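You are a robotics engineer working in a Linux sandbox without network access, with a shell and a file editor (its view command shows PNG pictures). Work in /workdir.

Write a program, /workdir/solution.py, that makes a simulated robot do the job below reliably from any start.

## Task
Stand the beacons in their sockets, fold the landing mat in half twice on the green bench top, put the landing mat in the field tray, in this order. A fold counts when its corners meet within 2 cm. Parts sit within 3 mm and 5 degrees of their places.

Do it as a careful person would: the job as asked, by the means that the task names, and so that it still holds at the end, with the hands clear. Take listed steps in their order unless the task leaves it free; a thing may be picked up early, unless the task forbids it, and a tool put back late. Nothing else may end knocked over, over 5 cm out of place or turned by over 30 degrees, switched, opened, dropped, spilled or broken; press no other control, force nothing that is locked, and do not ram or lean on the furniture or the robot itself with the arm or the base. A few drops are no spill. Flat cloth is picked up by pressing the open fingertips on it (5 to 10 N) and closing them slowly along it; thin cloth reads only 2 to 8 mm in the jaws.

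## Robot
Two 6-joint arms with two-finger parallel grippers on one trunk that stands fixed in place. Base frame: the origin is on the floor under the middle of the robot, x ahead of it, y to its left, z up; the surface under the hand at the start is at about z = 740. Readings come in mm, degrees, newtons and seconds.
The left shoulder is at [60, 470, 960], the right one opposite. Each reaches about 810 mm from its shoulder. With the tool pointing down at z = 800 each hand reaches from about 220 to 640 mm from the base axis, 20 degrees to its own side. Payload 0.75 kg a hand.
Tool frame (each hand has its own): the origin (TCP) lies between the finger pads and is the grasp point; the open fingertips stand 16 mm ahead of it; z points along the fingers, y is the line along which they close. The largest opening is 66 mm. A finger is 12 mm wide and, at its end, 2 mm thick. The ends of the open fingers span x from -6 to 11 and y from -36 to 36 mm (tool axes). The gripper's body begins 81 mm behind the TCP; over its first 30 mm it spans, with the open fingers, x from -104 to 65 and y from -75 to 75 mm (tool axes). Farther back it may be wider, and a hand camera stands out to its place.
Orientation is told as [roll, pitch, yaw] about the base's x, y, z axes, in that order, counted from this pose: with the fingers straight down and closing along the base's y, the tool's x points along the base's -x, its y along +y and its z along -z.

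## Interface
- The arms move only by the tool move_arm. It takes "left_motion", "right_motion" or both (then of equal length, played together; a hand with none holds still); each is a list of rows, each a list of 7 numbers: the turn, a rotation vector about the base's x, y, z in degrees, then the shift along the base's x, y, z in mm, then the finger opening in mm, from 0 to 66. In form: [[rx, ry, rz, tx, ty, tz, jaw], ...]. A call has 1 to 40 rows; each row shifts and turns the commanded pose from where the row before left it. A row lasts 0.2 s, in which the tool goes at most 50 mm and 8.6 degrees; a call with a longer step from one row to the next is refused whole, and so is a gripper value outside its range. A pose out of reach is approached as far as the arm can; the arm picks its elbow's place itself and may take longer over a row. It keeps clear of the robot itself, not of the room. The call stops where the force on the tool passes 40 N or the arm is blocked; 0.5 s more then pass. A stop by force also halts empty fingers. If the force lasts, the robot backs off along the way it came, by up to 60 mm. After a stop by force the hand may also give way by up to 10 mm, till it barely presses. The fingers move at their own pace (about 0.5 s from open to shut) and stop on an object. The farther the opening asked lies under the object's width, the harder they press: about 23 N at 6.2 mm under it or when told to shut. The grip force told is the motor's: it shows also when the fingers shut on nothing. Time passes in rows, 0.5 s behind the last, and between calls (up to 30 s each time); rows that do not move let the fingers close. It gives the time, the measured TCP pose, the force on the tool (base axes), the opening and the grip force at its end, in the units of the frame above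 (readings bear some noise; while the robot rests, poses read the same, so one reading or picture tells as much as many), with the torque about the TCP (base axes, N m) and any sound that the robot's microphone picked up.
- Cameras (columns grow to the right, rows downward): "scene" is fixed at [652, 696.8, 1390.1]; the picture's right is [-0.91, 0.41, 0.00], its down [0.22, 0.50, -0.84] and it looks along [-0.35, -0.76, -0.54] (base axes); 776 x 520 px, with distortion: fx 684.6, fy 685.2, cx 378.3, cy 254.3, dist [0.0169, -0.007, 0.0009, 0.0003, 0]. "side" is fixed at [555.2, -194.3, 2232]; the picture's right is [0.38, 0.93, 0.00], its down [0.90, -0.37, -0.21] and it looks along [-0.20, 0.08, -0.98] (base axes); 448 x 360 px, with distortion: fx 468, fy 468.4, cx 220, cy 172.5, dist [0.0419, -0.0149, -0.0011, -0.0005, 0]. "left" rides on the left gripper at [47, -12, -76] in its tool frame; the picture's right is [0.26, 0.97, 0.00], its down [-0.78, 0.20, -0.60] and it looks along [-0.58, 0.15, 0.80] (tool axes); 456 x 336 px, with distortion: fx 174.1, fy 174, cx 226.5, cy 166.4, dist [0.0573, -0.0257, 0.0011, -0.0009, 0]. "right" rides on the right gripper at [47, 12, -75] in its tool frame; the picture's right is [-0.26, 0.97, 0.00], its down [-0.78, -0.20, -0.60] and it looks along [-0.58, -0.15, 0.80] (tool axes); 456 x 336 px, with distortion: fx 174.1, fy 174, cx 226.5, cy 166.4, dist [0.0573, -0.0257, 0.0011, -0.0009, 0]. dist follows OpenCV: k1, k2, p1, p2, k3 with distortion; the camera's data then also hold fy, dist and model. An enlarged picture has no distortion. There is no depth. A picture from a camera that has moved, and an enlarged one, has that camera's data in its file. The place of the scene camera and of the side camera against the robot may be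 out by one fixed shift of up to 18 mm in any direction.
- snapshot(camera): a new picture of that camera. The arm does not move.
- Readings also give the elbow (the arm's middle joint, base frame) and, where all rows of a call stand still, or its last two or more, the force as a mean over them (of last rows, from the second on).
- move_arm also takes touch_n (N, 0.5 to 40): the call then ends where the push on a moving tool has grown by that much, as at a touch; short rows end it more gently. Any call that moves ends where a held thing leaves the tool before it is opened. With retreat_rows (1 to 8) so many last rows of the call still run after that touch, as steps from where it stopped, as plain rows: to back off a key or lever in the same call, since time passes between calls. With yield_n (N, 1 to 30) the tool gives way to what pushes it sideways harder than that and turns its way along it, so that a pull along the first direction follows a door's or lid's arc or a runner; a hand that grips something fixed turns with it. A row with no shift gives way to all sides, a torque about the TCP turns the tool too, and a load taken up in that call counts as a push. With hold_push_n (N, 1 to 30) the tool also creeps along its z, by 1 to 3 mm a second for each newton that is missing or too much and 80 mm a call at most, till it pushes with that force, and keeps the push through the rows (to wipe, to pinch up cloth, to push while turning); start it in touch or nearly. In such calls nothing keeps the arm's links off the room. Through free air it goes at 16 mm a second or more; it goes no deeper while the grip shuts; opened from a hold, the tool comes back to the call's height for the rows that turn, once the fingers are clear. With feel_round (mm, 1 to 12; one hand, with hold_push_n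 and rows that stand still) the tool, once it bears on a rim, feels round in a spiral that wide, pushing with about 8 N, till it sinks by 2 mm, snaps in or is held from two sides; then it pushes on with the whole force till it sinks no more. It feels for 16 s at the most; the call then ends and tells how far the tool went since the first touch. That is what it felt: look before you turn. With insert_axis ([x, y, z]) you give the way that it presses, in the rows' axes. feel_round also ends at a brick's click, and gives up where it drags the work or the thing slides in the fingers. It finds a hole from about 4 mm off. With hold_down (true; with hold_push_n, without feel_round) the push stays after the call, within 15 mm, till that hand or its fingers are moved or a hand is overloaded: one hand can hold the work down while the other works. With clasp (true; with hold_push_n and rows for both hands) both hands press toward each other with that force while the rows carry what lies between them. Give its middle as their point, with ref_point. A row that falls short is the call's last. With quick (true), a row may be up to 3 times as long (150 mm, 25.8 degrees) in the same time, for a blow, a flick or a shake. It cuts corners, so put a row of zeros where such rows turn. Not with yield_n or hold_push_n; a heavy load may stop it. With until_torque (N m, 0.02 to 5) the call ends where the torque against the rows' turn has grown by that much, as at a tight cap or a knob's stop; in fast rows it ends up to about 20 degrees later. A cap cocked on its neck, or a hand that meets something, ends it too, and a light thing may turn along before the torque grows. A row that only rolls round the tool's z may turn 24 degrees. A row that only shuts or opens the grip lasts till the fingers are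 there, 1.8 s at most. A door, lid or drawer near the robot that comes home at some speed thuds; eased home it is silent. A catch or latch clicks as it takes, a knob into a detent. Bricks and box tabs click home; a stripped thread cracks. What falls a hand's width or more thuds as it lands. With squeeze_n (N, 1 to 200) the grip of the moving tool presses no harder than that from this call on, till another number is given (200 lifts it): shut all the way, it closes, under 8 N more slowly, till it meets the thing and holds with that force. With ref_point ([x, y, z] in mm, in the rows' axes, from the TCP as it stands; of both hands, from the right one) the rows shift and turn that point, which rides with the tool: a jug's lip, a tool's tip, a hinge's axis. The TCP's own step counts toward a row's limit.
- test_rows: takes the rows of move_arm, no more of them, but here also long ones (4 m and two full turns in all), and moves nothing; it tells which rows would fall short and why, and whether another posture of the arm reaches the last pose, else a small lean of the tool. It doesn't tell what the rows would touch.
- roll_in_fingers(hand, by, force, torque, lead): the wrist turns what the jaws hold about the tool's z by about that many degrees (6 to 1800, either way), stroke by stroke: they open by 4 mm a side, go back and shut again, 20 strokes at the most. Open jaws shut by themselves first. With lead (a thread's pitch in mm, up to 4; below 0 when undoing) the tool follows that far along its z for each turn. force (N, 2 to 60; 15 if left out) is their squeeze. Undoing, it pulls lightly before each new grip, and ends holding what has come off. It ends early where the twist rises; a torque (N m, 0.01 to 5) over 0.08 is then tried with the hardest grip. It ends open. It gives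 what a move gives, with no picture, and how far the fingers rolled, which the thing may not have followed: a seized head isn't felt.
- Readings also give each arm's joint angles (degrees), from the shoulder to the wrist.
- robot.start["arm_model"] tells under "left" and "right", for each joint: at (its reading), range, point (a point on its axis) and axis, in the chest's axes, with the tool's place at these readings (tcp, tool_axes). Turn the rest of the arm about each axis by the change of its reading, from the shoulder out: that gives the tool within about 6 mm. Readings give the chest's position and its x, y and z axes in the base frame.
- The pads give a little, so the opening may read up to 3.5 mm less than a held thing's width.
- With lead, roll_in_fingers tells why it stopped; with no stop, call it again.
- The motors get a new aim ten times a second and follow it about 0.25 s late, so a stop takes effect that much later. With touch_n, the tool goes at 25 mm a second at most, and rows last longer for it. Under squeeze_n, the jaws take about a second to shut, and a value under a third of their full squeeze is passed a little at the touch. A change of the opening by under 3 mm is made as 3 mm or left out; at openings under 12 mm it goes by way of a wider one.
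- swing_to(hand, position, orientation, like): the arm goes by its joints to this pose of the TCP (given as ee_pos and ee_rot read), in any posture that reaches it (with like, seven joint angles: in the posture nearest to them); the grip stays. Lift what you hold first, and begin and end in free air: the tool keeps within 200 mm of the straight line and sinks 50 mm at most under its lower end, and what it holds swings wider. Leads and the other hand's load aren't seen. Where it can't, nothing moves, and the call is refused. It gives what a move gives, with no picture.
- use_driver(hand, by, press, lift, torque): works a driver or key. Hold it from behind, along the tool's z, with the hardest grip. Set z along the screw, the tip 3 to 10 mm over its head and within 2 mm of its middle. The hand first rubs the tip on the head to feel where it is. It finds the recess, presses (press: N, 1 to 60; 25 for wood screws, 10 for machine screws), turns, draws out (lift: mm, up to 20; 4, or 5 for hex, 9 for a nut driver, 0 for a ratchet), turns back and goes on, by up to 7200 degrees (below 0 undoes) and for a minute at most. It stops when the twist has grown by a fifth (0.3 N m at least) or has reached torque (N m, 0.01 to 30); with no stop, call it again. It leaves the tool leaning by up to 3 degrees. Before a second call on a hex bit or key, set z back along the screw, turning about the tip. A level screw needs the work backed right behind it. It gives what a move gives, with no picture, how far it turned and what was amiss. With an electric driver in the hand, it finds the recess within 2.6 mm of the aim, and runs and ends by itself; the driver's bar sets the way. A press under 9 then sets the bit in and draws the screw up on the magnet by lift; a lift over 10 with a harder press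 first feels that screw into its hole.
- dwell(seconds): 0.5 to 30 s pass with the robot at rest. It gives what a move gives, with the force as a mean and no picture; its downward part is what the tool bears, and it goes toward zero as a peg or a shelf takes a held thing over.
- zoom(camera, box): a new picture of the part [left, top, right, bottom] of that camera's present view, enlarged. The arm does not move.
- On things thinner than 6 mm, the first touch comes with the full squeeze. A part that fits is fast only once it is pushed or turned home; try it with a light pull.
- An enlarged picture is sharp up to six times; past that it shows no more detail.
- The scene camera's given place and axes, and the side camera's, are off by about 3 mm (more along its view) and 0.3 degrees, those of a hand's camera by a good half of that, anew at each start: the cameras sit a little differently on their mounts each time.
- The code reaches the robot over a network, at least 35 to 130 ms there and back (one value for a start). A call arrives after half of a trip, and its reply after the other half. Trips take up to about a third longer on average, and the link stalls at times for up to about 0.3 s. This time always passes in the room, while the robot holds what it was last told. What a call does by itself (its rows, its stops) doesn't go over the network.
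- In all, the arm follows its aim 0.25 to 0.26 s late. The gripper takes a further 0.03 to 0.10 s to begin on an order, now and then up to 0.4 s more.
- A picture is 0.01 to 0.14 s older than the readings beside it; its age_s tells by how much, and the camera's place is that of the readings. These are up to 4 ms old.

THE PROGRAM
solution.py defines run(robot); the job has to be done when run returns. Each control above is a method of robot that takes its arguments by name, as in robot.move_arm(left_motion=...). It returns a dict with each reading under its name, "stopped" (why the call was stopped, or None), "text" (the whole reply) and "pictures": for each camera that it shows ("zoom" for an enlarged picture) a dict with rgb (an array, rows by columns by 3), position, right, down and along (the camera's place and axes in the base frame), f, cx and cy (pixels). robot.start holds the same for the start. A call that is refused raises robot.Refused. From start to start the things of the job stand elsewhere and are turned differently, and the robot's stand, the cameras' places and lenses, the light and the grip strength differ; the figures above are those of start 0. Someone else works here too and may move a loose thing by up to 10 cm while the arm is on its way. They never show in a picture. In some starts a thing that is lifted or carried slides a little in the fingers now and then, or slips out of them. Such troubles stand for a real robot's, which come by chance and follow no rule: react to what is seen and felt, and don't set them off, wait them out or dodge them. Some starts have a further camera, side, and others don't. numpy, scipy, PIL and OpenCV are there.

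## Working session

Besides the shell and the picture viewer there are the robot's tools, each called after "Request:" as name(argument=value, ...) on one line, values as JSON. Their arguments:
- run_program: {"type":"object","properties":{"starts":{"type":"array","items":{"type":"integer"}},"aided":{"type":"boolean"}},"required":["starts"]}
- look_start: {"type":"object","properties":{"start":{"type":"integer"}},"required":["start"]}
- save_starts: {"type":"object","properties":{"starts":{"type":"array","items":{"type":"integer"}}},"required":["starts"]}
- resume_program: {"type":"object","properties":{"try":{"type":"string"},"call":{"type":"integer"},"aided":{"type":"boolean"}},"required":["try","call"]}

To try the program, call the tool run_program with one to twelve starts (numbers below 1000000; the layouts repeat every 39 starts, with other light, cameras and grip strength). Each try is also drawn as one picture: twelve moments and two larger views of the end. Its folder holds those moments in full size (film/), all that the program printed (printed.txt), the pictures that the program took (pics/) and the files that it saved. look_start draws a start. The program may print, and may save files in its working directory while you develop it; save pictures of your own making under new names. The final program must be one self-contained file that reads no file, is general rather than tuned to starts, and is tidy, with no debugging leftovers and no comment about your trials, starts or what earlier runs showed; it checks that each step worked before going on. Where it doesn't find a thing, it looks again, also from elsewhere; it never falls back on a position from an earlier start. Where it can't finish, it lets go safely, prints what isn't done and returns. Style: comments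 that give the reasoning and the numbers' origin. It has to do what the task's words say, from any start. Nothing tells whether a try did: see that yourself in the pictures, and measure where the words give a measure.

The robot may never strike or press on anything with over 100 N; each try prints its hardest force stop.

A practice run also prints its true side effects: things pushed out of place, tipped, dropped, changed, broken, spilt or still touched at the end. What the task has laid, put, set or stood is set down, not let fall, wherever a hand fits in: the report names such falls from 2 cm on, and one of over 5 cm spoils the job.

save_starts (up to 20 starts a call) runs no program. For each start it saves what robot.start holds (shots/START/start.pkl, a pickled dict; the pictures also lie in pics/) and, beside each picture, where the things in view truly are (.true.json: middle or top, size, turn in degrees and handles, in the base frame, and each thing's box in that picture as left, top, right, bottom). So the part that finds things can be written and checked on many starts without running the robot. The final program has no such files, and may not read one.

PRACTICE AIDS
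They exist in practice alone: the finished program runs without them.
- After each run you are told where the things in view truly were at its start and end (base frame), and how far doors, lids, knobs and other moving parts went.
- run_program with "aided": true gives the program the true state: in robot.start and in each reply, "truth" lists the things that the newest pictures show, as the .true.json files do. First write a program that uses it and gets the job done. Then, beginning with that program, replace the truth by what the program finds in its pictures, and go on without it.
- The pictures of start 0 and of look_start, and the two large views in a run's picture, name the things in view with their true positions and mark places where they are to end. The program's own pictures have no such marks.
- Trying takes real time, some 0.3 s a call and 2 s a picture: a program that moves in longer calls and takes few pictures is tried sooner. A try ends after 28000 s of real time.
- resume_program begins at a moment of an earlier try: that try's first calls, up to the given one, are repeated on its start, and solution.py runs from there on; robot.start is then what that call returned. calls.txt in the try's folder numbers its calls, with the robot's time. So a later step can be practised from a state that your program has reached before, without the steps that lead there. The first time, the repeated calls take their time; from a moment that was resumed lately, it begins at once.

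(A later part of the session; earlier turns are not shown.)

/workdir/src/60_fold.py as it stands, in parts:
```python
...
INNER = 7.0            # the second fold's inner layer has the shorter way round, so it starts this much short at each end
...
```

```bash
cd /workdir && cp src/60_fold.py dev/old_60_043.py
```

```text
(no output)
```

Request:
run_program(starts=[1,17,3,6,7,20,11,14,16,19,24,33], aided=true)

```text
start 1: the program ran to its end; ended at 346 s after 331 calls; force stops 0; side effects: none; picture: runs/043_start1/film.png
truly, at the start (base frame, mm): landing beacon middle [468.0, -121.0, 769.0], turned 71.0 degrees; landing beacon middle [392.0, -150.0, 769.0], turned -169.0 degrees; landing beacon middle [476.0, -273.0, 769.0], turned -33.0 degrees; landing mat middle [494.0, 86.0, 746.0], its own corners [[301.0, 219.0, 740.0], [343.0, -115.0, 753.0], [621.0, 99.0, 741.0], [659.0, 259.0, 740.0]], 81% lying open; green bench top top [548.0, -120.0, 740.0], turned -90.0 degrees; field tray top [426.0, -445.0, 744.0], turned -90.0 degrees; field tray middle [399.0, -445.0, 754.0], turned -90.0 degrees
truly, at the end (base frame, mm): landing beacon middle [274.0, -374.0, 773.0], turned 74.0 degrees; landing beacon middle [274.0, -446.0, 773.0], turned -166.0 degrees; landing beacon middle [275.0, -518.0, 773.0], turned -32.0 degrees; landing mat middle [432.0, -474.0, 751.0], its own corners [[371.0, -407.0, 750.0], [381.0, -414.0, 745.0], [372.0, -414.0, 768.0], [387.0, -424.0, 745.0]], 15% lying open; green bench top top [548.0, -120.0, 740.0], turned -90.0 degrees; field tray top [428.0, -444.0, 744.0], turned -90.0 degrees; field tray middle [401.0, -445.0, 754.0], turned -90.0 degrees

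start 17: the program ran to its end; ended at 383 s after 328 calls; force stops 0; side effects: none; picture: runs/043_start17/film.png
truly, at the start (base frame, mm): landing beacon middle [424.0, -99.0, 769.0], turned 54.0 degrees; landing beacon middle [465.0, -223.0, 769.0], turned 15.0 degrees; landing beacon middle [271.0, -117.0, 769.0], turned -71.0 degrees; landing mat middle [494.0, 101.0, 746.0], its own corners [[324.0, 262.0, 740.0], [314.0, -74.0, 753.0], [621.0, 95.0, 741.0], [683.0, 245.0, 740.0]], 81% lying open; green bench top top [548.0, -120.0, 740.0], turned -90.0 degrees; field tray top [426.0, -445.0, 744.0], turned -90.0 degrees; field tray middle [399.0, -445.0, 754.0], turned -90.0 degrees
truly, at the end (base frame, mm): landing beacon middle [277.0, -374.0, 773.0], turned 56.0 degrees; landing beacon middle [276.0, -518.0, 773.0], turned 15.0 degrees; landing beacon middle [276.0, -446.0, 773.0], turned -72.0 degrees; landing mat middle [412.0, -482.0, 751.0], its own corners [[355.0, -425.0, 748.0], [371.0, -431.0, 752.0], [353.0, -440.0, 780.0], [365.0, -433.0, 744.0]], 16% lying open; green bench top top [548.0, -120.0, 740.0], turned -90.0 degrees; field tray top [429.0, -446.0, 744.0], turned -90.0 degrees; field tray middle [402.0, -446.0, 754.0], turned -90.0 degrees

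start 3: the program ran to its end; ended at 374 s after 381 calls; force stops 9, the hardest at 44 N; side effects: none; picture: runs/043_start3/film.png
truly, at the start (base frame, mm): landing beacon middle [329.0, -92.0, 770.0], turned -7.0 degrees; landing beacon middle [402.0, -257.0, 769.0], turned 87.0 degrees; landing beacon middle [287.0, -202.0, 769.0], turned 90.0 degrees; landing mat middle [461.0, 110.0, 746.0], its own corners [[249.0, 216.0, 740.0], [343.0, -113.0, 740.0], [581.0, 135.0, 741.0], [598.0, 306.0, 740.0]], 84% lying open; green bench top top [548.0, -120.0, 740.0], turned -90.0 degrees; field tray top [426.0, -445.0, 744.0], turned -90.0 degrees; field tray middle [399.0, -445.0, 754.0], turned -90.0 degrees
truly, at the end (base frame, mm): landing beacon middle [316.0, -317.0, 773.0], turned -9.0 degrees; landing beacon middle [306.0, -462.0, 773.0], turned 85.0 degrees; landing beacon middle [312.0, -390.0, 773.0], turned 87.0 degrees; landing mat middle [447.0, -443.0, 749.0], its own corners [[391.0, -382.0, 744.0], [392.0, -386.0, 764.0], [382.0, -387.0, 751.0], [384.0, -397.0, 744.0]], 17% lying open; green bench top top [548.0, -120.0, 740.0], turned -90.0 degrees; field tray top [464.0, -398.0, 744.0], turned -93.0 degrees; field tray middle [437.0, -397.0, 754.0], turned -93.0 degrees
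Trying again: the hand did not come to rest round the beacon

start 6: the program ran to its end; ended at 391 s after 355 calls; force stops 0; side effects: none; picture: runs/043_start6/film.png
truly, at the start (base frame, mm): landing beacon middle [551.0, -129.0, 769.0], turned 43.0 degrees; landing beacon middle [634.0, -231.0, 769.0], turned -40.0 degrees; landing beacon middle [537.0, -257.0, 769.0], turned 158.0 degrees; landing mat middle [409.0, 155.0, 746.0], its own corners [[208.0, 274.0, 740.0], [273.0, -57.0, 751.0], [534.0, 176.0, 741.0], [562.0, 339.0, 740.0]], 82% lying open; green bench top top [548.0, -120.0, 740.0], turned -90.0 degrees; field tray top [426.0, -445.0, 744.0], turned -90.0 degrees; field tray middle [399.0, -445.0, 754.0], turned -90.0 degrees
truly, at the end (base frame, mm): landing beacon middle [273.0, -374.0, 773.0], turned 44.0 degrees; landing beacon middle [272.0, -445.0, 773.0], turned -54.0 degrees; landing beacon middle [273.0, -518.0, 773.0], turned 158.0 degrees; landing mat middle [426.0, -480.0, 749.0], its own corners [[379.0, -409.0, 747.0], [393.0, -390.0, 754.0], [375.0, -414.0, 761.0], [376.0, -417.0, 744.0]], 16% lying open; green bench top top [548.0, -120.0, 740.0], turned -90.0 degrees; field tray top [426.0, -445.0, 744.0], turned -90.0 degrees; field tray middle [399.0, -445.0, 754.0], turned -90.0 degrees

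start 7: the program ran to its end; ended at 247 s after 241 calls; force stops 0; side effects: none; picture: runs/043_start7/film.png
truly, at the start (base frame, mm): landing beacon middle [272.0, -239.0, 769.0], turned 27.0 degrees; landing beacon middle [366.0, -99.0, 769.0], turned -70.0 degrees; landing beacon middle [423.0, -178.0, 769.0], turned 81.0 degrees; landing mat middle [480.0, 147.0, 746.0], its own corners [[300.0, 297.0, 740.0], [312.0, -40.0, 753.0], [608.0, 149.0, 741.0], [660.0, 304.0, 740.0]], 81% lying open; green bench top top [548.0, -120.0, 740.0], turned -90.0 degrees; field tray top [426.0, -445.0, 744.0], turned -90.0 degrees; field tray middle [399.0, -445.0, 754.0], turned -90.0 degrees
truly, at the end (base frame, mm): landing beacon middle [274.0, -517.0, 773.0], turned 26.0 degrees; landing beacon middle [273.0, -373.0, 773.0], turned -73.0 degrees; landing beacon middle [273.0, -445.0, 773.0], turned 79.0 degrees; landing mat middle [398.0, -21.0, 748.0], its own corners [[314.0, 32.0, 740.0], [341.0, 24.0, 753.0], [404.0, -55.0, 763.0], [332.0, 30.0, 742.0]], 18% lying open; green bench top top [548.0, -120.0, 740.0], turned -90.0 degrees; field tray top [426.0, -445.0, 744.0], turned -90.0 degrees; field tray middle [399.0, -445.0, 754.0], turned -90.0 degrees

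start 20: the program ran to its end; ended at 249 s after 259 calls; force stops 0; side effects: none; picture: runs/043_start20/film.png
truly, at the start (base frame, mm): landing beacon middle [581.0, -246.0, 769.0], turned 111.0 degrees; landing beacon middle [480.0, -294.0, 769.0], turned 92.0 degrees; landing beacon middle [421.0, -218.0, 769.0], turned 106.0 degrees; landing mat middle [477.0, 102.0, 746.0], its own corners [[311.0, 267.0, 740.0], [294.0, -69.0, 752.0], [604.0, 93.0, 741.0], [670.0, 243.0, 740.0]], 82% lying open; green bench top top [548.0, -170.0, 740.0], turned -90.0 degrees; field tray top [426.0, -495.0, 744.0], turned -90.0 degrees; field tray middle [399.0, -495.0, 754.0], turned -90.0 degrees
truly, at the end (base frame, mm): landing beacon middle [278.0, -413.0, 773.0], turned 111.0 degrees; landing beacon middle [276.0, -556.0, 773.0], turned 91.0 degrees; landing beacon middle [277.0, -486.0, 773.0], turned 105.0 degrees; landing mat middle [390.0, -25.0, 747.0], its own corners [[328.0, 25.0, 749.0], [336.0, 21.0, 756.0], [362.0, -54.0, 749.0], [317.0, 27.0, 746.0]], 18% lying open; green bench top top [548.0, -170.0, 740.0], turned -90.0 degrees; field tray top [430.0, -487.0, 744.0], turned -91.0 degrees; field tray middle [403.0, -487.0, 754.0], turned -91.0 degrees

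start 11: the program ran to its end; ended at 509 s after 683 calls; force stops 0; side effects: none; picture: runs/043_start11/film.png
truly, at the start (base frame, mm): landing beacon middle [335.0, -239.0, 769.0], turned 69.0 degrees; landing beacon middle [434.0, -226.0, 769.0], turned 67.0 degrees; landing beacon middle [502.0, -154.0, 769.0], turned 67.0 degrees; landing mat middle [448.0, 129.0, 746.0], its own corners [[281.0, 293.0, 740.0], [266.0, -44.0, 751.0], [574.0, 120.0, 741.0], [640.0, 271.0, 740.0]], 82% lying open; green bench top top [548.0, -120.0, 740.0], turned -90.0 degrees; field tray top [426.0, -445.0, 744.0], turned -90.0 degrees; field tray middle [399.0, -445.0, 754.0], turned -90.0 degrees
truly, at the end (base frame, mm): landing beacon middle [232.0, -213.0, 769.0], turned 63.0 degrees; landing beacon middle [434.0, -226.0, 769.0], turned 67.0 degrees; landing beacon middle [502.0, -154.0, 769.0], turned 67.0 degrees; landing mat middle [448.0, 129.0, 746.0], its own corners [[281.0, 293.0, 740.0], [266.0, -44.0, 751.0], [574.0, 120.0, 741.0], [640.0, 271.0, 740.0]], 82% lying open; green bench top top [548.0, -120.0, 740.0], turned -90.0 degrees; field tray top [426.0, -445.0, 744.0], turned -90.0 degrees; field tray middle [399.0, -445.0, 754.0], turned -90.0 degrees
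Trying again: the beacon is no longer where it stood
Trying again: the hand did not come to rest round the beacon
Trying again: the hand did not come to rest round the beacon
Trying again: the hand did not come to rest round the beacon
Trying again: the hand did not come to rest round the beacon
Trying again: the hand did not come to rest round the beacon
Trying again: the hand did not come to rest round the beacon
Trying again: the hand did not come to rest round the beacon
Trying again: the hand did not come to rest round the beacon
Trying again: the hand did not come to rest round the beacon
Trying again: the hand did not come to rest round the beacon
Trying again: the hand did not come to rest round the beacon
Trying again: the hand did not come to rest round the beacon
Trying again: the hand did not come to rest round the beacon
GAVE UP the beacons would not go into their sockets

start 14: the program ran to its end; ended at 355 s after 365 calls; force stops 0; side effects: none; picture: runs/043_start14/film.png
truly, at the start (base frame, mm): landing beacon middle [407.0, -307.0, 769.0], turned -122.0 degrees; landing beacon middle [339.0, -234.0, 769.0], turned -28.0 degrees; landing beacon middle [316.0, -157.0, 769.0], turned 126.0 degrees; landing mat middle [469.0, 65.0, 746.0], its own corners [[307.0, 235.0, 740.0], [281.0, -102.0, 751.0], [596.0, 51.0, 741.0], [665.0, 204.0, 740.0]], 82% lying open; green bench top top [548.0, -170.0, 740.0], turned -90.0 degrees; field tray top [426.0, -495.0, 744.0], turned -90.0 degrees; field tray middle [399.0, -495.0, 754.0], turned -90.0 degrees
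truly, at the end (base frame, mm): landing beacon middle [281.0, -548.0, 773.0], turned -121.0 degrees; landing beacon middle [283.0, -475.0, 773.0], turned 31.0 degrees; landing beacon middle [283.0, -404.0, 773.0], turned 125.0 degrees; landing mat middle [416.0, -513.0, 750.0], its own corners [[363.0, -447.0, 749.0], [337.0, -463.0, 744.0], [343.0, -457.0, 762.0], [358.0, -461.0, 745.0]], 17% lying open; green bench top top [548.0, -170.0, 740.0], turned -90.0 degrees; field tray top [435.0, -478.0, 744.0], turned -91.0 degrees; field tray middle [408.0, -477.0, 754.0], turned -91.0 degrees

start 16: the program ran to its end; ended at 455 s after 443 calls; force stops 2, the hardest at 57 N; side effects: none; picture: runs/043_start16/film.png
truly, at the start (base frame, mm): landing beacon middle [328.0, -244.0, 769.0], turned -168.0 degrees; landing beacon middle [367.0, -95.0, 769.0], turned 20.0 degrees; landing beacon middle [492.0, -114.0, 769.0], turned 45.0 degrees; landing mat middle [456.0, 183.0, 746.0], its own corners [[251.0, 296.0, 740.0], [327.0, -33.0, 752.0], [581.0, 209.0, 741.0], [603.0, 371.0, 740.0]], 82% lying open; green bench top top [548.0, -120.0, 740.0], turned -90.0 degrees; field tray top [426.0, -445.0, 744.0], turned -90.0 degrees; field tray middle [399.0, -445.0, 754.0], turned -90.0 degrees
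truly, at the end (base frame, mm): landing beacon middle [289.0, -506.0, 773.0], turned -164.0 degrees; landing beacon middle [290.0, -434.0, 773.0], turned 106.0 degrees; landing beacon middle [290.0, -362.0, 773.0], turned 42.0 degrees; landing mat middle [427.0, -462.0, 749.0], its own corners [[366.0, -405.0, 745.0], [367.0, -400.0, 751.0], [353.0, -414.0, 748.0], [364.0, -409.0, 744.0]], 17% lying open; green bench top top [548.0, -120.0, 740.0], turned -90.0 degrees; field tray top [442.0, -434.0, 744.0], turned -90.0 degrees; field tray middle [415.0, -434.0, 754.0], turned -90.0 degrees
Trying again: the beacon is no longer where it stood
Trying again: the beacon is not in the fingers

start 19: the program ran to its end; ended at 365 s after 340 calls; force stops 1, the hardest at 46 N; side effects: none; picture: runs/043_start19/film.png
truly, at the start (base frame, mm): landing beacon middle [316.0, -177.0, 769.0], turned -125.0 degrees; landing beacon middle [485.0, -252.0, 769.0], turned 173.0 degrees; landing beacon middle [488.0, -166.0, 769.0], turned -165.0 degrees; landing mat middle [478.0, 93.0, 746.0], its own corners [[282.0, 221.0, 740.0], [333.0, -113.0, 753.0], [604.0, 109.0, 741.0], [638.0, 269.0, 740.0]], 81% lying open; green bench top top [548.0, -120.0, 740.0], turned -90.0 degrees; field tray top [426.0, -445.0, 744.0], turned -90.0 degrees; field tray middle [399.0, -445.0, 754.0], turned -90.0 degrees
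truly, at the end (base frame, mm): landing beacon middle [293.0, -511.0, 773.0], turned -128.0 degrees; landing beacon middle [292.0, -439.0, 773.0], turned 166.0 degrees; landing beacon middle [293.0, -367.0, 773.0], turned -164.0 degrees; landing mat middle [437.0, -480.0, 749.0], its own corners [[373.0, -424.0, 744.0], [365.0, -420.0, 744.0], [372.0, -436.0, 747.0], [386.0, -424.0, 744.0]], 17% lying open; green bench top top [548.0, -120.0, 740.0], turned -90.0 degrees; field tray top [446.0, -438.0, 744.0], turned -90.0 degrees; field tray middle [419.0, -438.0, 754.0], turned -90.0 degrees
Trying again: the beacon is not in the fingers

start 24: the program ran to its end; ended at 532 s after 457 calls; force stops 1, the hardest at 40 N; side effects: none; picture: runs/043_start24/film.png
truly, at the start (base frame, mm): landing beacon middle [364.0, -251.0, 769.0], turned 166.0 degrees; landing beacon middle [421.0, -139.0, 769.0], turned 14.0 degrees; landing beacon middle [504.0, -220.0, 769.0], turned 31.0 degrees; landing mat middle [472.0, 88.0, 746.0], its own corners [[341.0, 282.0, 740.0], [258.0, -44.0, 752.0], [594.0, 55.0, 741.0], [688.0, 189.0, 740.0]], 81% lying open; green bench top top [548.0, -120.0, 740.0], turned -90.0 degrees; field tray top [426.0, -445.0, 744.0], turned -90.0 degrees; field tray middle [399.0, -445.0, 754.0], turned -90.0 degrees
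truly, at the end (base frame, mm): landing beacon middle [284.0, -481.0, 773.0], turned 167.0 degrees; landing beacon middle [279.0, -337.0, 773.0], turned 19.0 degrees; landing beacon middle [282.0, -408.0, 773.0], turned -40.0 degrees; landing mat middle [427.0, -449.0, 749.0], its own corners [[377.0, -390.0, 745.0], [362.0, -388.0, 761.0], [363.0, -410.0, 760.0], [359.0, -411.0, 745.0]], 16% lying open; green bench top top [548.0, -120.0, 740.0], turned -90.0 degrees; field tray top [434.0, -403.0, 744.0], turned -88.0 degrees; field tray middle [407.0, -404.0, 754.0], turned -88.0 degrees

start 33: the program ran to its end; ended at 395 s after 392 calls; force stops 0; side effects: none; picture: runs/043_start33/film.png
truly, at the start (base frame, mm): landing beacon middle [564.0, -150.0, 769.0], turned -107.0 degrees; landing beacon middle [364.0, -136.0, 769.0], turned 24.0 degrees; landing beacon middle [494.0, -253.0, 769.0], turned 145.0 degrees; landing mat middle [409.0, 142.0, 746.0], its own corners [[268.0, 329.0, 740.0], [203.0, -2.0, 751.0], [533.0, 114.0, 741.0], [620.0, 254.0, 740.0]], 81% lying open; green bench top top [548.0, -120.0, 740.0], turned -90.0 degrees; field tray top [426.0, -445.0, 744.0], turned -90.0 degrees; field tray middle [399.0, -445.0, 754.0], turned -90.0 degrees
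truly, at the end (base frame, mm): landing beacon middle [287.0, -358.0, 773.0], turned -104.0 degrees; landing beacon middle [288.0, -430.0, 773.0], turned 72.0 degrees; landing beacon middle [288.0, -502.0, 773.0], turned 146.0 degrees; landing mat middle [426.0, -478.0, 751.0], its own corners [[388.0, -431.0, 747.0], [369.0, -409.0, 750.0], [353.0, -437.0, 762.0], [368.0, -434.0, 747.0]], 15% lying open; green bench top top [548.0, -120.0, 740.0], turned -90.0 degrees; field tray top [440.0, -429.0, 744.0], turned -90.0 degrees; field tray middle [413.0, -429.0, 754.0], turned -90.0 degrees
```

```bash
cd /workdir && ls runs | tail -15 && wc -l src/*.py dev/e31.py && cat dev/e31.py
```

```text
042_start33
042_start6
042_start7
043_start1
043_start11
043_start14
043_start16
043_start17
043_start19
043_start20
043_start24
043_start3
043_start33
043_start6
043_start7
   89 src/05_dev.py
  156 src/10_geometry.py
  252 src/20_vision.py
  196 src/22_kit.py
   64 src/25_mat.py
  183 src/30_rig.py
   86 src/35_room.py
  258 src/40_beacons.py
  172 src/50_pinch.py
  305 src/60_fold.py
   69 src/70_main.py
   21 dev/e31.py
 1851 total
STARTS = [1, 17, 3, 6, 7, 20, 11, 14, 16, 19, 24, 33]
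def run(robot):
    try: job(robot)
    except Trouble as t: say('GAVE UP', t); print('GAVE UP', t)
def job(robot):
    n = STARTS.index(which(robot)); DEV['quiet'] = True
    DEV['first'] = n % 2 == 1
    V = [(10, 14), (17, 6), (10, 6), (17, 14)]; a, b = V[n % 4 if n < 4 else (n + n // 4) % 4], V[(n + n // 4 + 1) % 4]
    say('VAR', 'first', DEV['first'], a, b)
    j = Job(robot); rig, room, f = j.rig, j.room, j.folding
    j.stand_beacons(); say('BEACONS done', rig.readings['clock'])
    j.fold_once(); t = own(); dev_state(rig, 'F1', (270, -140), (510, 270))
    say('FOLD1 err', rnd(t[0] - t[3]), rnd(t[1] - t[2]), 'open', opened())
    j.fold_again()
    packet = f.look((200, -260), (580, 200)); c = packet.middle; dev_state(rig, 'F2', c - 120, c + 120); report('F2='); say('  rel B', rnd(own() - [*DEV['B'], 0]))
    if spread(own()) > 90: return
    f.line_up(packet, *a); rig.park(); dev_state(rig, 'L1', c - 120, c + 120); report('L1=')
    j.stow(); c = room.tray.middle
    dev_state(rig, 'IN', c - 140, c + 140); report('IN=')
    f.line_up(f.look(c - 150, c + 150), b[0] + 3, b[1]); rig.park(); dev_state(rig, 'L2', c - 140, c + 140); report('L2=')
    j.beacons.run()
```

```bash
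cd /workdir && cat src/60_fold.py
```

```text
# ---------------------------------------------------------------- steps 2 and 3: the mat

OPEN_EDGE = 318.0      # x of the strip's open edge: a hand that leans there clears the robot's stand
MIDLINE = 68.0         # y of the strip's middle: both hands reach its right end
DRAWN = -180.0         # y to which the left hand can draw that end
INNER = 7.0            # the second fold's inner layer has the shorter way round, so it starts this much short at each end
UNCURL = 6.0           # let go, the corners of the second fold uncurl by about this much
FIRST_JAWS = {"left": 56.0, "right": 48.0}      # the left corner lies flatter and needs more to buckle
SPINE_JAWS = 44.0      # deep enough for the inner loop of the second crease


def arc(half, *angles):
    """Points (distance to go, height) of a held edge that turns about a crease `half` away from
    its goal. 14 mm of slack keep the lower layer from being dragged."""
    return [(half - (half - 14) * way(angle)[0], (half - 14) * way(angle)[1]) for angle in angles]


class Folding:
    """Spreads the mat, folds it twice and takes it to the tray. The mat lies rumpled, with a
    corner turned over, so it is first hung up by its near edge and laid down flat."""

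    def __init__(self, rig, room):
        self.rig, self.room = rig, room
        self.pincher = Pincher(rig, room)
        self.lengthwise = way(90)      # from the second crease to the corners

    def look(self, low=(150, -300), high=(800, 600)):
        self.rig.park()
        for region in ((low, high), ((150, -800), (900, 600))):
            mat = self.room.look_at_mat(*region)
            if mat.outline is not None:
                return mat
        raise Trouble("the mat was not found")

    def move(self, poses, **options):
        """Carry the mat through a list of poses of the hands."""
        self.rig.follow({side: [pose[side] for pose in poses] for side in poses[0]}, again=2, **options)
        self.check(poses[0])

    def check(self, sides):
        if any(self.rig.opening(side) < CLOTH for side in sides):
            raise Trouble("the mat slipped out of the fingers")

    def put_down(self):
        """Lay down whatever still hangs in the fingers. Drawn toward the robot on its way down, it
        comes to lie stretched out behind the hand."""
        rig, tray = self.rig, self.room.tray
        holding = [side for side in SIDES if CLOTH < rig.opening(side) < 10]
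        paths = {}
        for side in holding:
            x, y, z = rig.tips(side)
            ends = [(300 + z - BENCH, y, z), (300, y, BENCH + 15)] if z > BENCH + 170 else [(x, y, z), (x, y, BENCH + 15)]
            paths[side] = [reaching(side, np.array(end) + 20 * UP * tray.covers(end, 10), rig.pose(side).R) for end in ends]
        if paths:
            rig.follow(paths, step=25.0)
        rig.set_jaws(dict.fromkeys(SIDES, 22))
        rig.rise(SIDES, 90, 20.0)

    def keep_at(self, step):
        """A pinch may come up empty, and the mat may slip: lay it down and start the step anew."""
        for _ in range(2):
            try:
                return step()
            except Trouble as trouble:
                print("Trying again:", trouble)
                say('TROUBLE', trouble)  #DEV
                self.put_down()
        return step()

    # ---- spreading

    @staticmethod
    def near_holds(mat):
        corners = sorted(sorted(mat.corners(), key=lambda c: c.tip[0])[:2], key=lambda c: -c.tip[1])
        return {side: Hold(c.tip, way(heading_of(c.inward) - 45 * OUTWARD[side]),
                           way(heading_of(c.inward) + 45 * OUTWARD[side]), jaws=FIRST_JAWS[side]).within_reach(side)
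                for side, c in zip(SIDES, corners)}

    def slide(self, side, point, by):
        """Draw the mat over the bench by a fingertip pressed on it."""
        rig = self.rig
        point, by = at_height(point, BENCH + 1), at_height(by, 0)
        farthest = max(point, point + by, key=lambda p: norm(p - SHOULDER[side]))
        pose = tips_at(point, reaching(side, farthest, tool_axes(heading_of(point + by / 2 - SHOULDER[side]))).R)
        rig.go({side: pose.shifted(100 * UP)}, step=48.0, jaws={side: 14})
        rig.hand_view(side, self.room.marks)
        for height in (45, 16):
            rig.go({side: pose.shifted(height * UP)})
        rig.hold_still([side], 10, hold_push_n=4, insert_axis=DOWN)
        start = rig.pose(side)
        rig.go({side: start.shifted(by)}, step=10.0, hold_push_n=4, insert_axis=DOWN)
        self.room.forget_mat()
        say('SLIDE', rnd(point), rnd(by), 'went', rnd(rig.pose(side).p - start.p), 'z', rnd(rig.tips(side)[2] - BENCH, 1))  #DEV
        rig.rise([side], 80, 30.0)

    def draw_clear(self, mat, holds, lack):
        """Draw the mat away from the robot's stand by its far side; pushing would crease it."""
        far = sorted(sorted(mat.corners(), key=lambda c: c.tip[0])[2:], key=lambda c: -c.tip[1])
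        point = far[0].tip + 85 * unit(far[1].tip - far[0].tip) + 26 * unit(holds["left"].tip - far[0].tip)
        pull = unit(sum(max(lack[side], 0) * unit(point - holds[side].tip) for side in SIDES))
        self.slide("left", point, pull * (max(lack.values()) + 22) / max(pull[0], 0.3))

    def take_near_edge(self):
        for _ in range(4):
            mat = self.look()
            holds = self.near_holds(mat)
            if gap_between(*(hold.pose() for hold in holds.values())) < 10:
                raise Trouble("the mat's near corners lie too close together")
            lack = {side: 9 - stand_clearance(hold.pose()) for side, hold in holds.items()}
            if max(lack.values()) <= 0:
                return self.pincher.take(holds)
            self.draw_clear(mat, holds, lack)
        raise Trouble("the mat lies too close to the robot")

    @staticmethod
    def abreast(span, y, x, height):
        """Both hands side by side, `span` apart, as they hold the mat's full width."""
        return {side: reaching(side, np.array([x, y + out * span / 2, BENCH + height]), tool_axes(-90 * out))
                for side, out in OUTWARD.items()}

    def carry(self, span, y, points, step):
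        self.move([self.abreast(span, y, *point) for point in points], step=step)

    def spread(self, span):
        """Hang the mat up, far out, and draw it toward the robot so that it lands edge first and
        its own weight irons the far edge. Then hang it up near the robot, and brush that edge over
        the bench the other way, since a corner that curls forward would be tucked under."""
        rig = self.rig
        self.move([{side: rig.pose(side).shifted([30, 0, 130]) for side in SIDES}], step=30.0)
        self.move([self.abreast(span - 20, 60, 420, 290), self.abreast(span - 10, 10, 490, 365),
                   self.abreast(span, 10, 590, 355)], step=30.0)
        rig.hold_still(SIDES, 5)
        self.carry(span, 10, ((487, 275), (390, 210), (290, 125)), 25.0)
        self.move([self.abreast(span, 10, 255, 240), self.abreast(span, 0, 235, 345),
                   self.abreast(span, MIDLINE, 228, 340)], step=20.0)
        self.carry(span, MIDLINE, ((520, 268),), 25.0)
        dev_state(rig, 'BRUSH')  #DEV
        self.carry(span, MIDLINE, ((520, 345), (300, 350), (228, 340)), 30.0)
        rig.hold_still(SIDES, 7)

    # ---- folding

    def fold_once(self):
        """The hanging mat is laid down away from the robot, half of it, and the held edge is then
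        brought back onto the other one. This way round the pinches' pleats point forward and
        stay as they are when they are let go."""
        rig = self.rig
        holds = self.take_near_edge()
        span = MAT - sum(hold.inset for hold in holds.values()) - 3
        self.spread(span)
        self.carry(span, MIDLINE, ((331, 260), (428, 195), (505, 135), (OPEN_EDGE + 249, 118)), 25.0)
        dev_state(rig, 'HALF', (230, -150), (420, 280))  #DEV
        targets = {side: np.array([OPEN_EDGE, MIDLINE + out * (MAT / 2 - 5)]) for side, out in OUTWARD.items()}
        tabs = {side: hold.inset + INNER for side, hold in holds.items()}
        half = (MAT - holds["left"].bite) / 2

        def over(back, height):
            edge = targets["left"] - targets["right"]
            along, extra = unit(edge), max(0.0, norm(edge) - sum(tabs.values()) - span - 3) / 2
            points = {side: targets[side] - out * (tabs[side] + extra) * along - back * left_of(along)
                      for side, out in OUTWARD.items()}
            return {side: reaching(side, at_height(points[side], BENCH + height), tool_axes(heading_of(-out * along)))
                    for side, out in OUTWARD.items()}

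        # The lower corners creep as the fold rolls over, so they are looked at until the last moment.
        for points, radius in ((arc(half, 100, 80), 115), (arc(half, 50), 45),
                               ([(40, 58)], 22), ([(22, 32)], 22), ([(15, 18)], 16)):
            self.move([over(*point) for point in points], step=22.0)
            for side, out in OUTWARD.items():
                tip = corner_near(rig.hand_view(side)[0], targets[side], np.array([-1.0, out]), radius)
                targets[side] = targets[side] if tip is None else tip
                say('AIM', side, tip is not None, rnd(targets[side]), 'nearest true', rnd(own()[3 if out > 0 else 2, :2] - targets[side]), 'upper', rnd(own()[0 if out > 0 else 1] - [*rig.tips(side)[:2], 0]))  #DEV
        self.move([over(3, 10)])
        rig.settle(over(2, 8), within=2.5, degrees=2, tries=2)
        dev_state(rig, 'BEFORE', hands=SIDES)  #DEV
        rig.set_jaws(dict.fromkeys(SIDES, 12))
        rig.rise(SIDES, 90, 20.0)

    @staticmethod
    def end_holds(pair, crease, lengthwise):
        """The strip is only 155 mm wide, so the hands stand one behind the other on its end and lean
        apart, by as little as leaves room between them. The widest bite takes both layers."""
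        across = -left_of(lengthwise)

        def leaning(left, right):
            return {"left": Hold(pair, across, lengthwise, 24.0, left, WIDE - 1, outside=2.0),
                    "right": Hold(crease, across, lengthwise, -INSET, right, WIDE - 1, outside=2.0)}

        def margin(holds):
            poses = {side: hold.pose() for side, hold in holds.items()}
            return min(gap_between(*poses.values()) - 6, stand_clearance(poses["left"]),
                       *(reach_to_spare(*item) for item in poses.items()), 14)

        leans = sorted(itertools.product(range(16, 41, 4), range(4, -25, -4)), key=lambda pair: norm(np.array(pair)))
        holds = max((leaning(*pair) for pair in leans), key=margin)
        say('F2 holds', rnd([h.edge for h in holds.values()]), [h.lean for h in holds.values()], 'gap', rnd(gap_between(holds["left"].pose(), holds["right"].pose())), 'spare', rnd([reach_to_spare(s, holds[s].pose()) for s in SIDES]), 'stand', rnd(stand_clearance(holds['left'].pose())))  #DEV
        if margin(holds) < -20:
            raise Trouble("the folded mat's end lies out of the hands' reach")
        return holds

    def fold_again(self):
        """The right hand cannot reach the strip's left end, so the strip is first drawn to the right."""
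        rig = self.rig
        corners = sorted((c.tip for c in self.look((200, -260), (600, 340)).corners()), key=lambda p: p[1])
        (pair, crease), (target, other) = (sorted(end, key=lambda p: p[0]) for end in (corners[:2], corners[2:]))
        self.lengthwise = lengthwise = unit(target + other - pair - crease)
        slant = heading_of(other - target)
        holds = self.end_holds(pair, crease, lengthwise)
        rig.go({side: hold.pose(130).shifted([0, 110 * OUTWARD[side], 0]) for side, hold in holds.items()}, step=48.0)
        DEV['down'] = DEV['film'] = True  #DEV
        holds = self.pincher.take(holds)
        DEV['down'] = DEV['film'] = False; dev_state(rig, 'LIFT', hands=SIDES)  #DEV
        hold, grip = holds["left"], rig.tips("left")[:2]
        apart = 0.985 * (rig.tips("right")[:2] - grip)

        def both(point, height):
            return {side: reaching(side, at_height(point + apart * (side == "right"), BENCH + height),
                                   tool_axes(heading_of(hold.along), holds[side].lean), sideways=True) for side in SIDES}

        drawn = grip + (DRAWN - grip[1]) / lengthwise[1] * lengthwise
        self.move([both((grip + drawn) / 2, 60), both(drawn, 145)], step=20.0)
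        dev_state(rig, 'DRAWN', (230, -240), (560, 140), SIDES)  #DEV
        target = target + ((drawn - target) @ lengthwise + 235) * lengthwise
        outward = lengthwise - hold.along
        seen = (corner_near(rig.fixed_view(name, box(target - 110, target + 110)), target, outward, 75) for name in rig.fixed)
        target, radius = next(((tip, 30) for tip in seen if tip is not None), (target, 60))
        say('AIM2 fixed', radius, rnd(target), 'true', rnd(own()[[0, 3], :2] - target))  #DEV
        apart = norm(apart) * way(heading_of(hold.along) + np.clip(wrap(slant - heading_of(hold.along)), -8, 8))

        def over(back, height):
            return both(target + (hold.inset - 3) * hold.along - back * lengthwise, height)

        for points in (arc((MAT - 8 - hold.bite) / 2, 105, 80, 50), [(42, 58)], [(26, 32)]):
            self.move([over(*point) for point in points], step=22.0)
            tip = corner_near(rig.hand_view("left")[0], target, outward, radius)
            target, radius = (target, radius) if tip is None else (tip, 20)
            say('AIM2', tip is not None, rnd(target), 'true', rnd(np.c_[own()[[0, 3], :2] - target, own()[[0, 3], 2]]), 'held', rnd(own()[[1, 2]] - (rig.tips('left') - [0, 0, 740])))  #DEV
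        self.move([over(UNCURL + 3, 17)], step=18.0)
        rig.settle(over(UNCURL, 12), within=2.5, degrees=2, tries=2)
        self.check(SIDES)
        dev_state(rig, 'BEFORE2', hands=['left']); say('  rel B', rnd(own() - [*target, 0]), 'tips', rnd([rig.tips(s) - [*target, 740] for s in SIDES])); DEV['B'] = target  #DEV
        rig.set_jaws(dict.fromkeys(SIDES, 14))
        rig.go({side: rig.pose(side).shifted(-42 * unit(rig.pose(side).R[:, 2] * [0, 1, 1])) for side in SIDES}, step=15.0)
        rig.rise(SIDES, 90, 20.0)
        rig.go({side: rig.pose(side).shifted([0, 120 * OUTWARD[side], 40]) for side in SIDES}, step=48.0)

    def line_up(self, packet, depth, to):
        """Cloth gives most to shear, so the corners fan out sideways far more than lengthways. The
        fingers close across them, as one would point the tip of a brush."""
        rig, tray = self.rig, self.room.tray
        out = unit(self.lengthwise + left_of(self.lengthwise))
        reach = packet.outline @ out
        sideways = packet.outline[reach > reach.max() - depth - 9] @ left_of(out)
        middle = (reach.max() - depth) * out + (sideways.min() + sideways.max()) / 2 * left_of(out)
        hold = Hold(middle, -out, left_of(out), 0.0, jaws=min(np.ptp(sideways) + 18, WIDE - 1), tilt=2.5,
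                    floor=TRAY_FLOOR if tray.covers(middle) else BENCH, on_edge=False).within_reach("right")
        rel = lambda: rnd(np.c_[(own()[:, :2] - middle) @ np.array([out, left_of(out)]).T, own()[:, 2]])  #DEV
        say('LINE', depth, to, 'jaws %.0f' % hold.jaws, 'lean', hold.lean, 'uv', rel())  #DEV
        self.pincher.level(self.pincher.come_down({"right": hold}))
        dev_state(rig, 'LDOWN', hands=['right']); say('  L down', rel(), 'tips', rnd((rig.tips('right')[:2] - middle) @ np.array([out, left_of(out)]).T))  #DEV
        rig.play({"right": [(np.zeros(3), np.zeros(3), jaw) for jaw in (*np.arange(hold.jaws - 5, to + 3, -5), to, to, to, to)]},
                 hold_push_n=4, insert_axis=DOWN)
        dev_state(rig, 'LSHUT', hands=['right']); say('  L shut', rel())  #DEV
        self.room.forget_mat()
        rig.rise(["right"], hold.floor - BENCH + 6, 10.0)
        rig.set_jaws({"right": to + 10})
        rig.rise(["right"], 80, 20.0)
        rig.hand_view('right'); say('  L up', rel())  #DEV

    # ---- into the tray

    def stow(self):
        """Taken deep by its last crease, the packet is bound like a book: it trails over the bench
        and the tray's rim with its layers in place."""
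        rig, room, lengthwise = self.rig, self.room, self.lengthwise
        packet = self.look((200, -620), (600, 220))
        room.look_at_tray()
        tray = room.tray
        near, far = sorted(sorted((c.tip for c in packet.corners()), key=lambda p: p @ lengthwise)[:2], key=lambda p: p[0])
        square = heading_of(lengthwise) - 90
        along = way(square + np.clip(wrap(heading_of(far - near) - square), -10, 10))
        middle = (near + far) / 2
        middle = middle + (packet.middle - middle) @ along * along
        hold = Hold(middle, along, left_of(along), 0.0, jaws=SPINE_JAWS, tilt=1.0, outside=3.0,
                    floor=TRAY_FLOOR if tray.covers(middle) else BENCH).within_reach("right")
        DEV['down'] = True  #DEV
        self.pincher.take({"right": hold}, level=False)
        DEV['down'] = False; dev_state(rig, 'TAKEN', hands=['right']); report('S0=')  #DEV
        grip, axes = rig.tips("right")[:2], np.array([tray.ahead, left_of(tray.ahead)])
        start, end = axes @ (grip - tray.middle), -80.0      # the packet is 140 mm long
        lane, trailer, poses = np.clip(start[0], -5, 22), grip + 110 * hold.inward, []
        for left in np.linspace(start[1], end, 24)[1:]:
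            point = tray.middle + np.array([np.interp(left, (130, max(start[1], 131)), (lane, start[0])), left]) @ axes
            trailer = point + 110 * unit(trailer - point)
            height = np.interp(left, (end, 0, 160, 250), (26, 62, 66, 24))      # the arm sags by 15 mm
            poses.append({"right": reaching("right", at_height(point, BENCH + height), tool_axes(heading_of(trailer - point) - 90))})
        k = int((np.linspace(start[1], end, 24)[1:] > 200).sum())  #DEV
        if k: self.move(poses[:k], step=20.0); dev_state(rig, 'RIM'); report('S1='); poses = poses[k:]  #DEV
        self.move(poses, step=20.0)
        rig.settle({"right": poses[-1]["right"].shifted(-10 * UP)}, within=3, degrees=2)
        dev_state(rig, 'THERE'); report('S2=')  #DEV
        rig.set_jaws({"right": 22})
        rig.rise(["right"], 90, 20.0)
```

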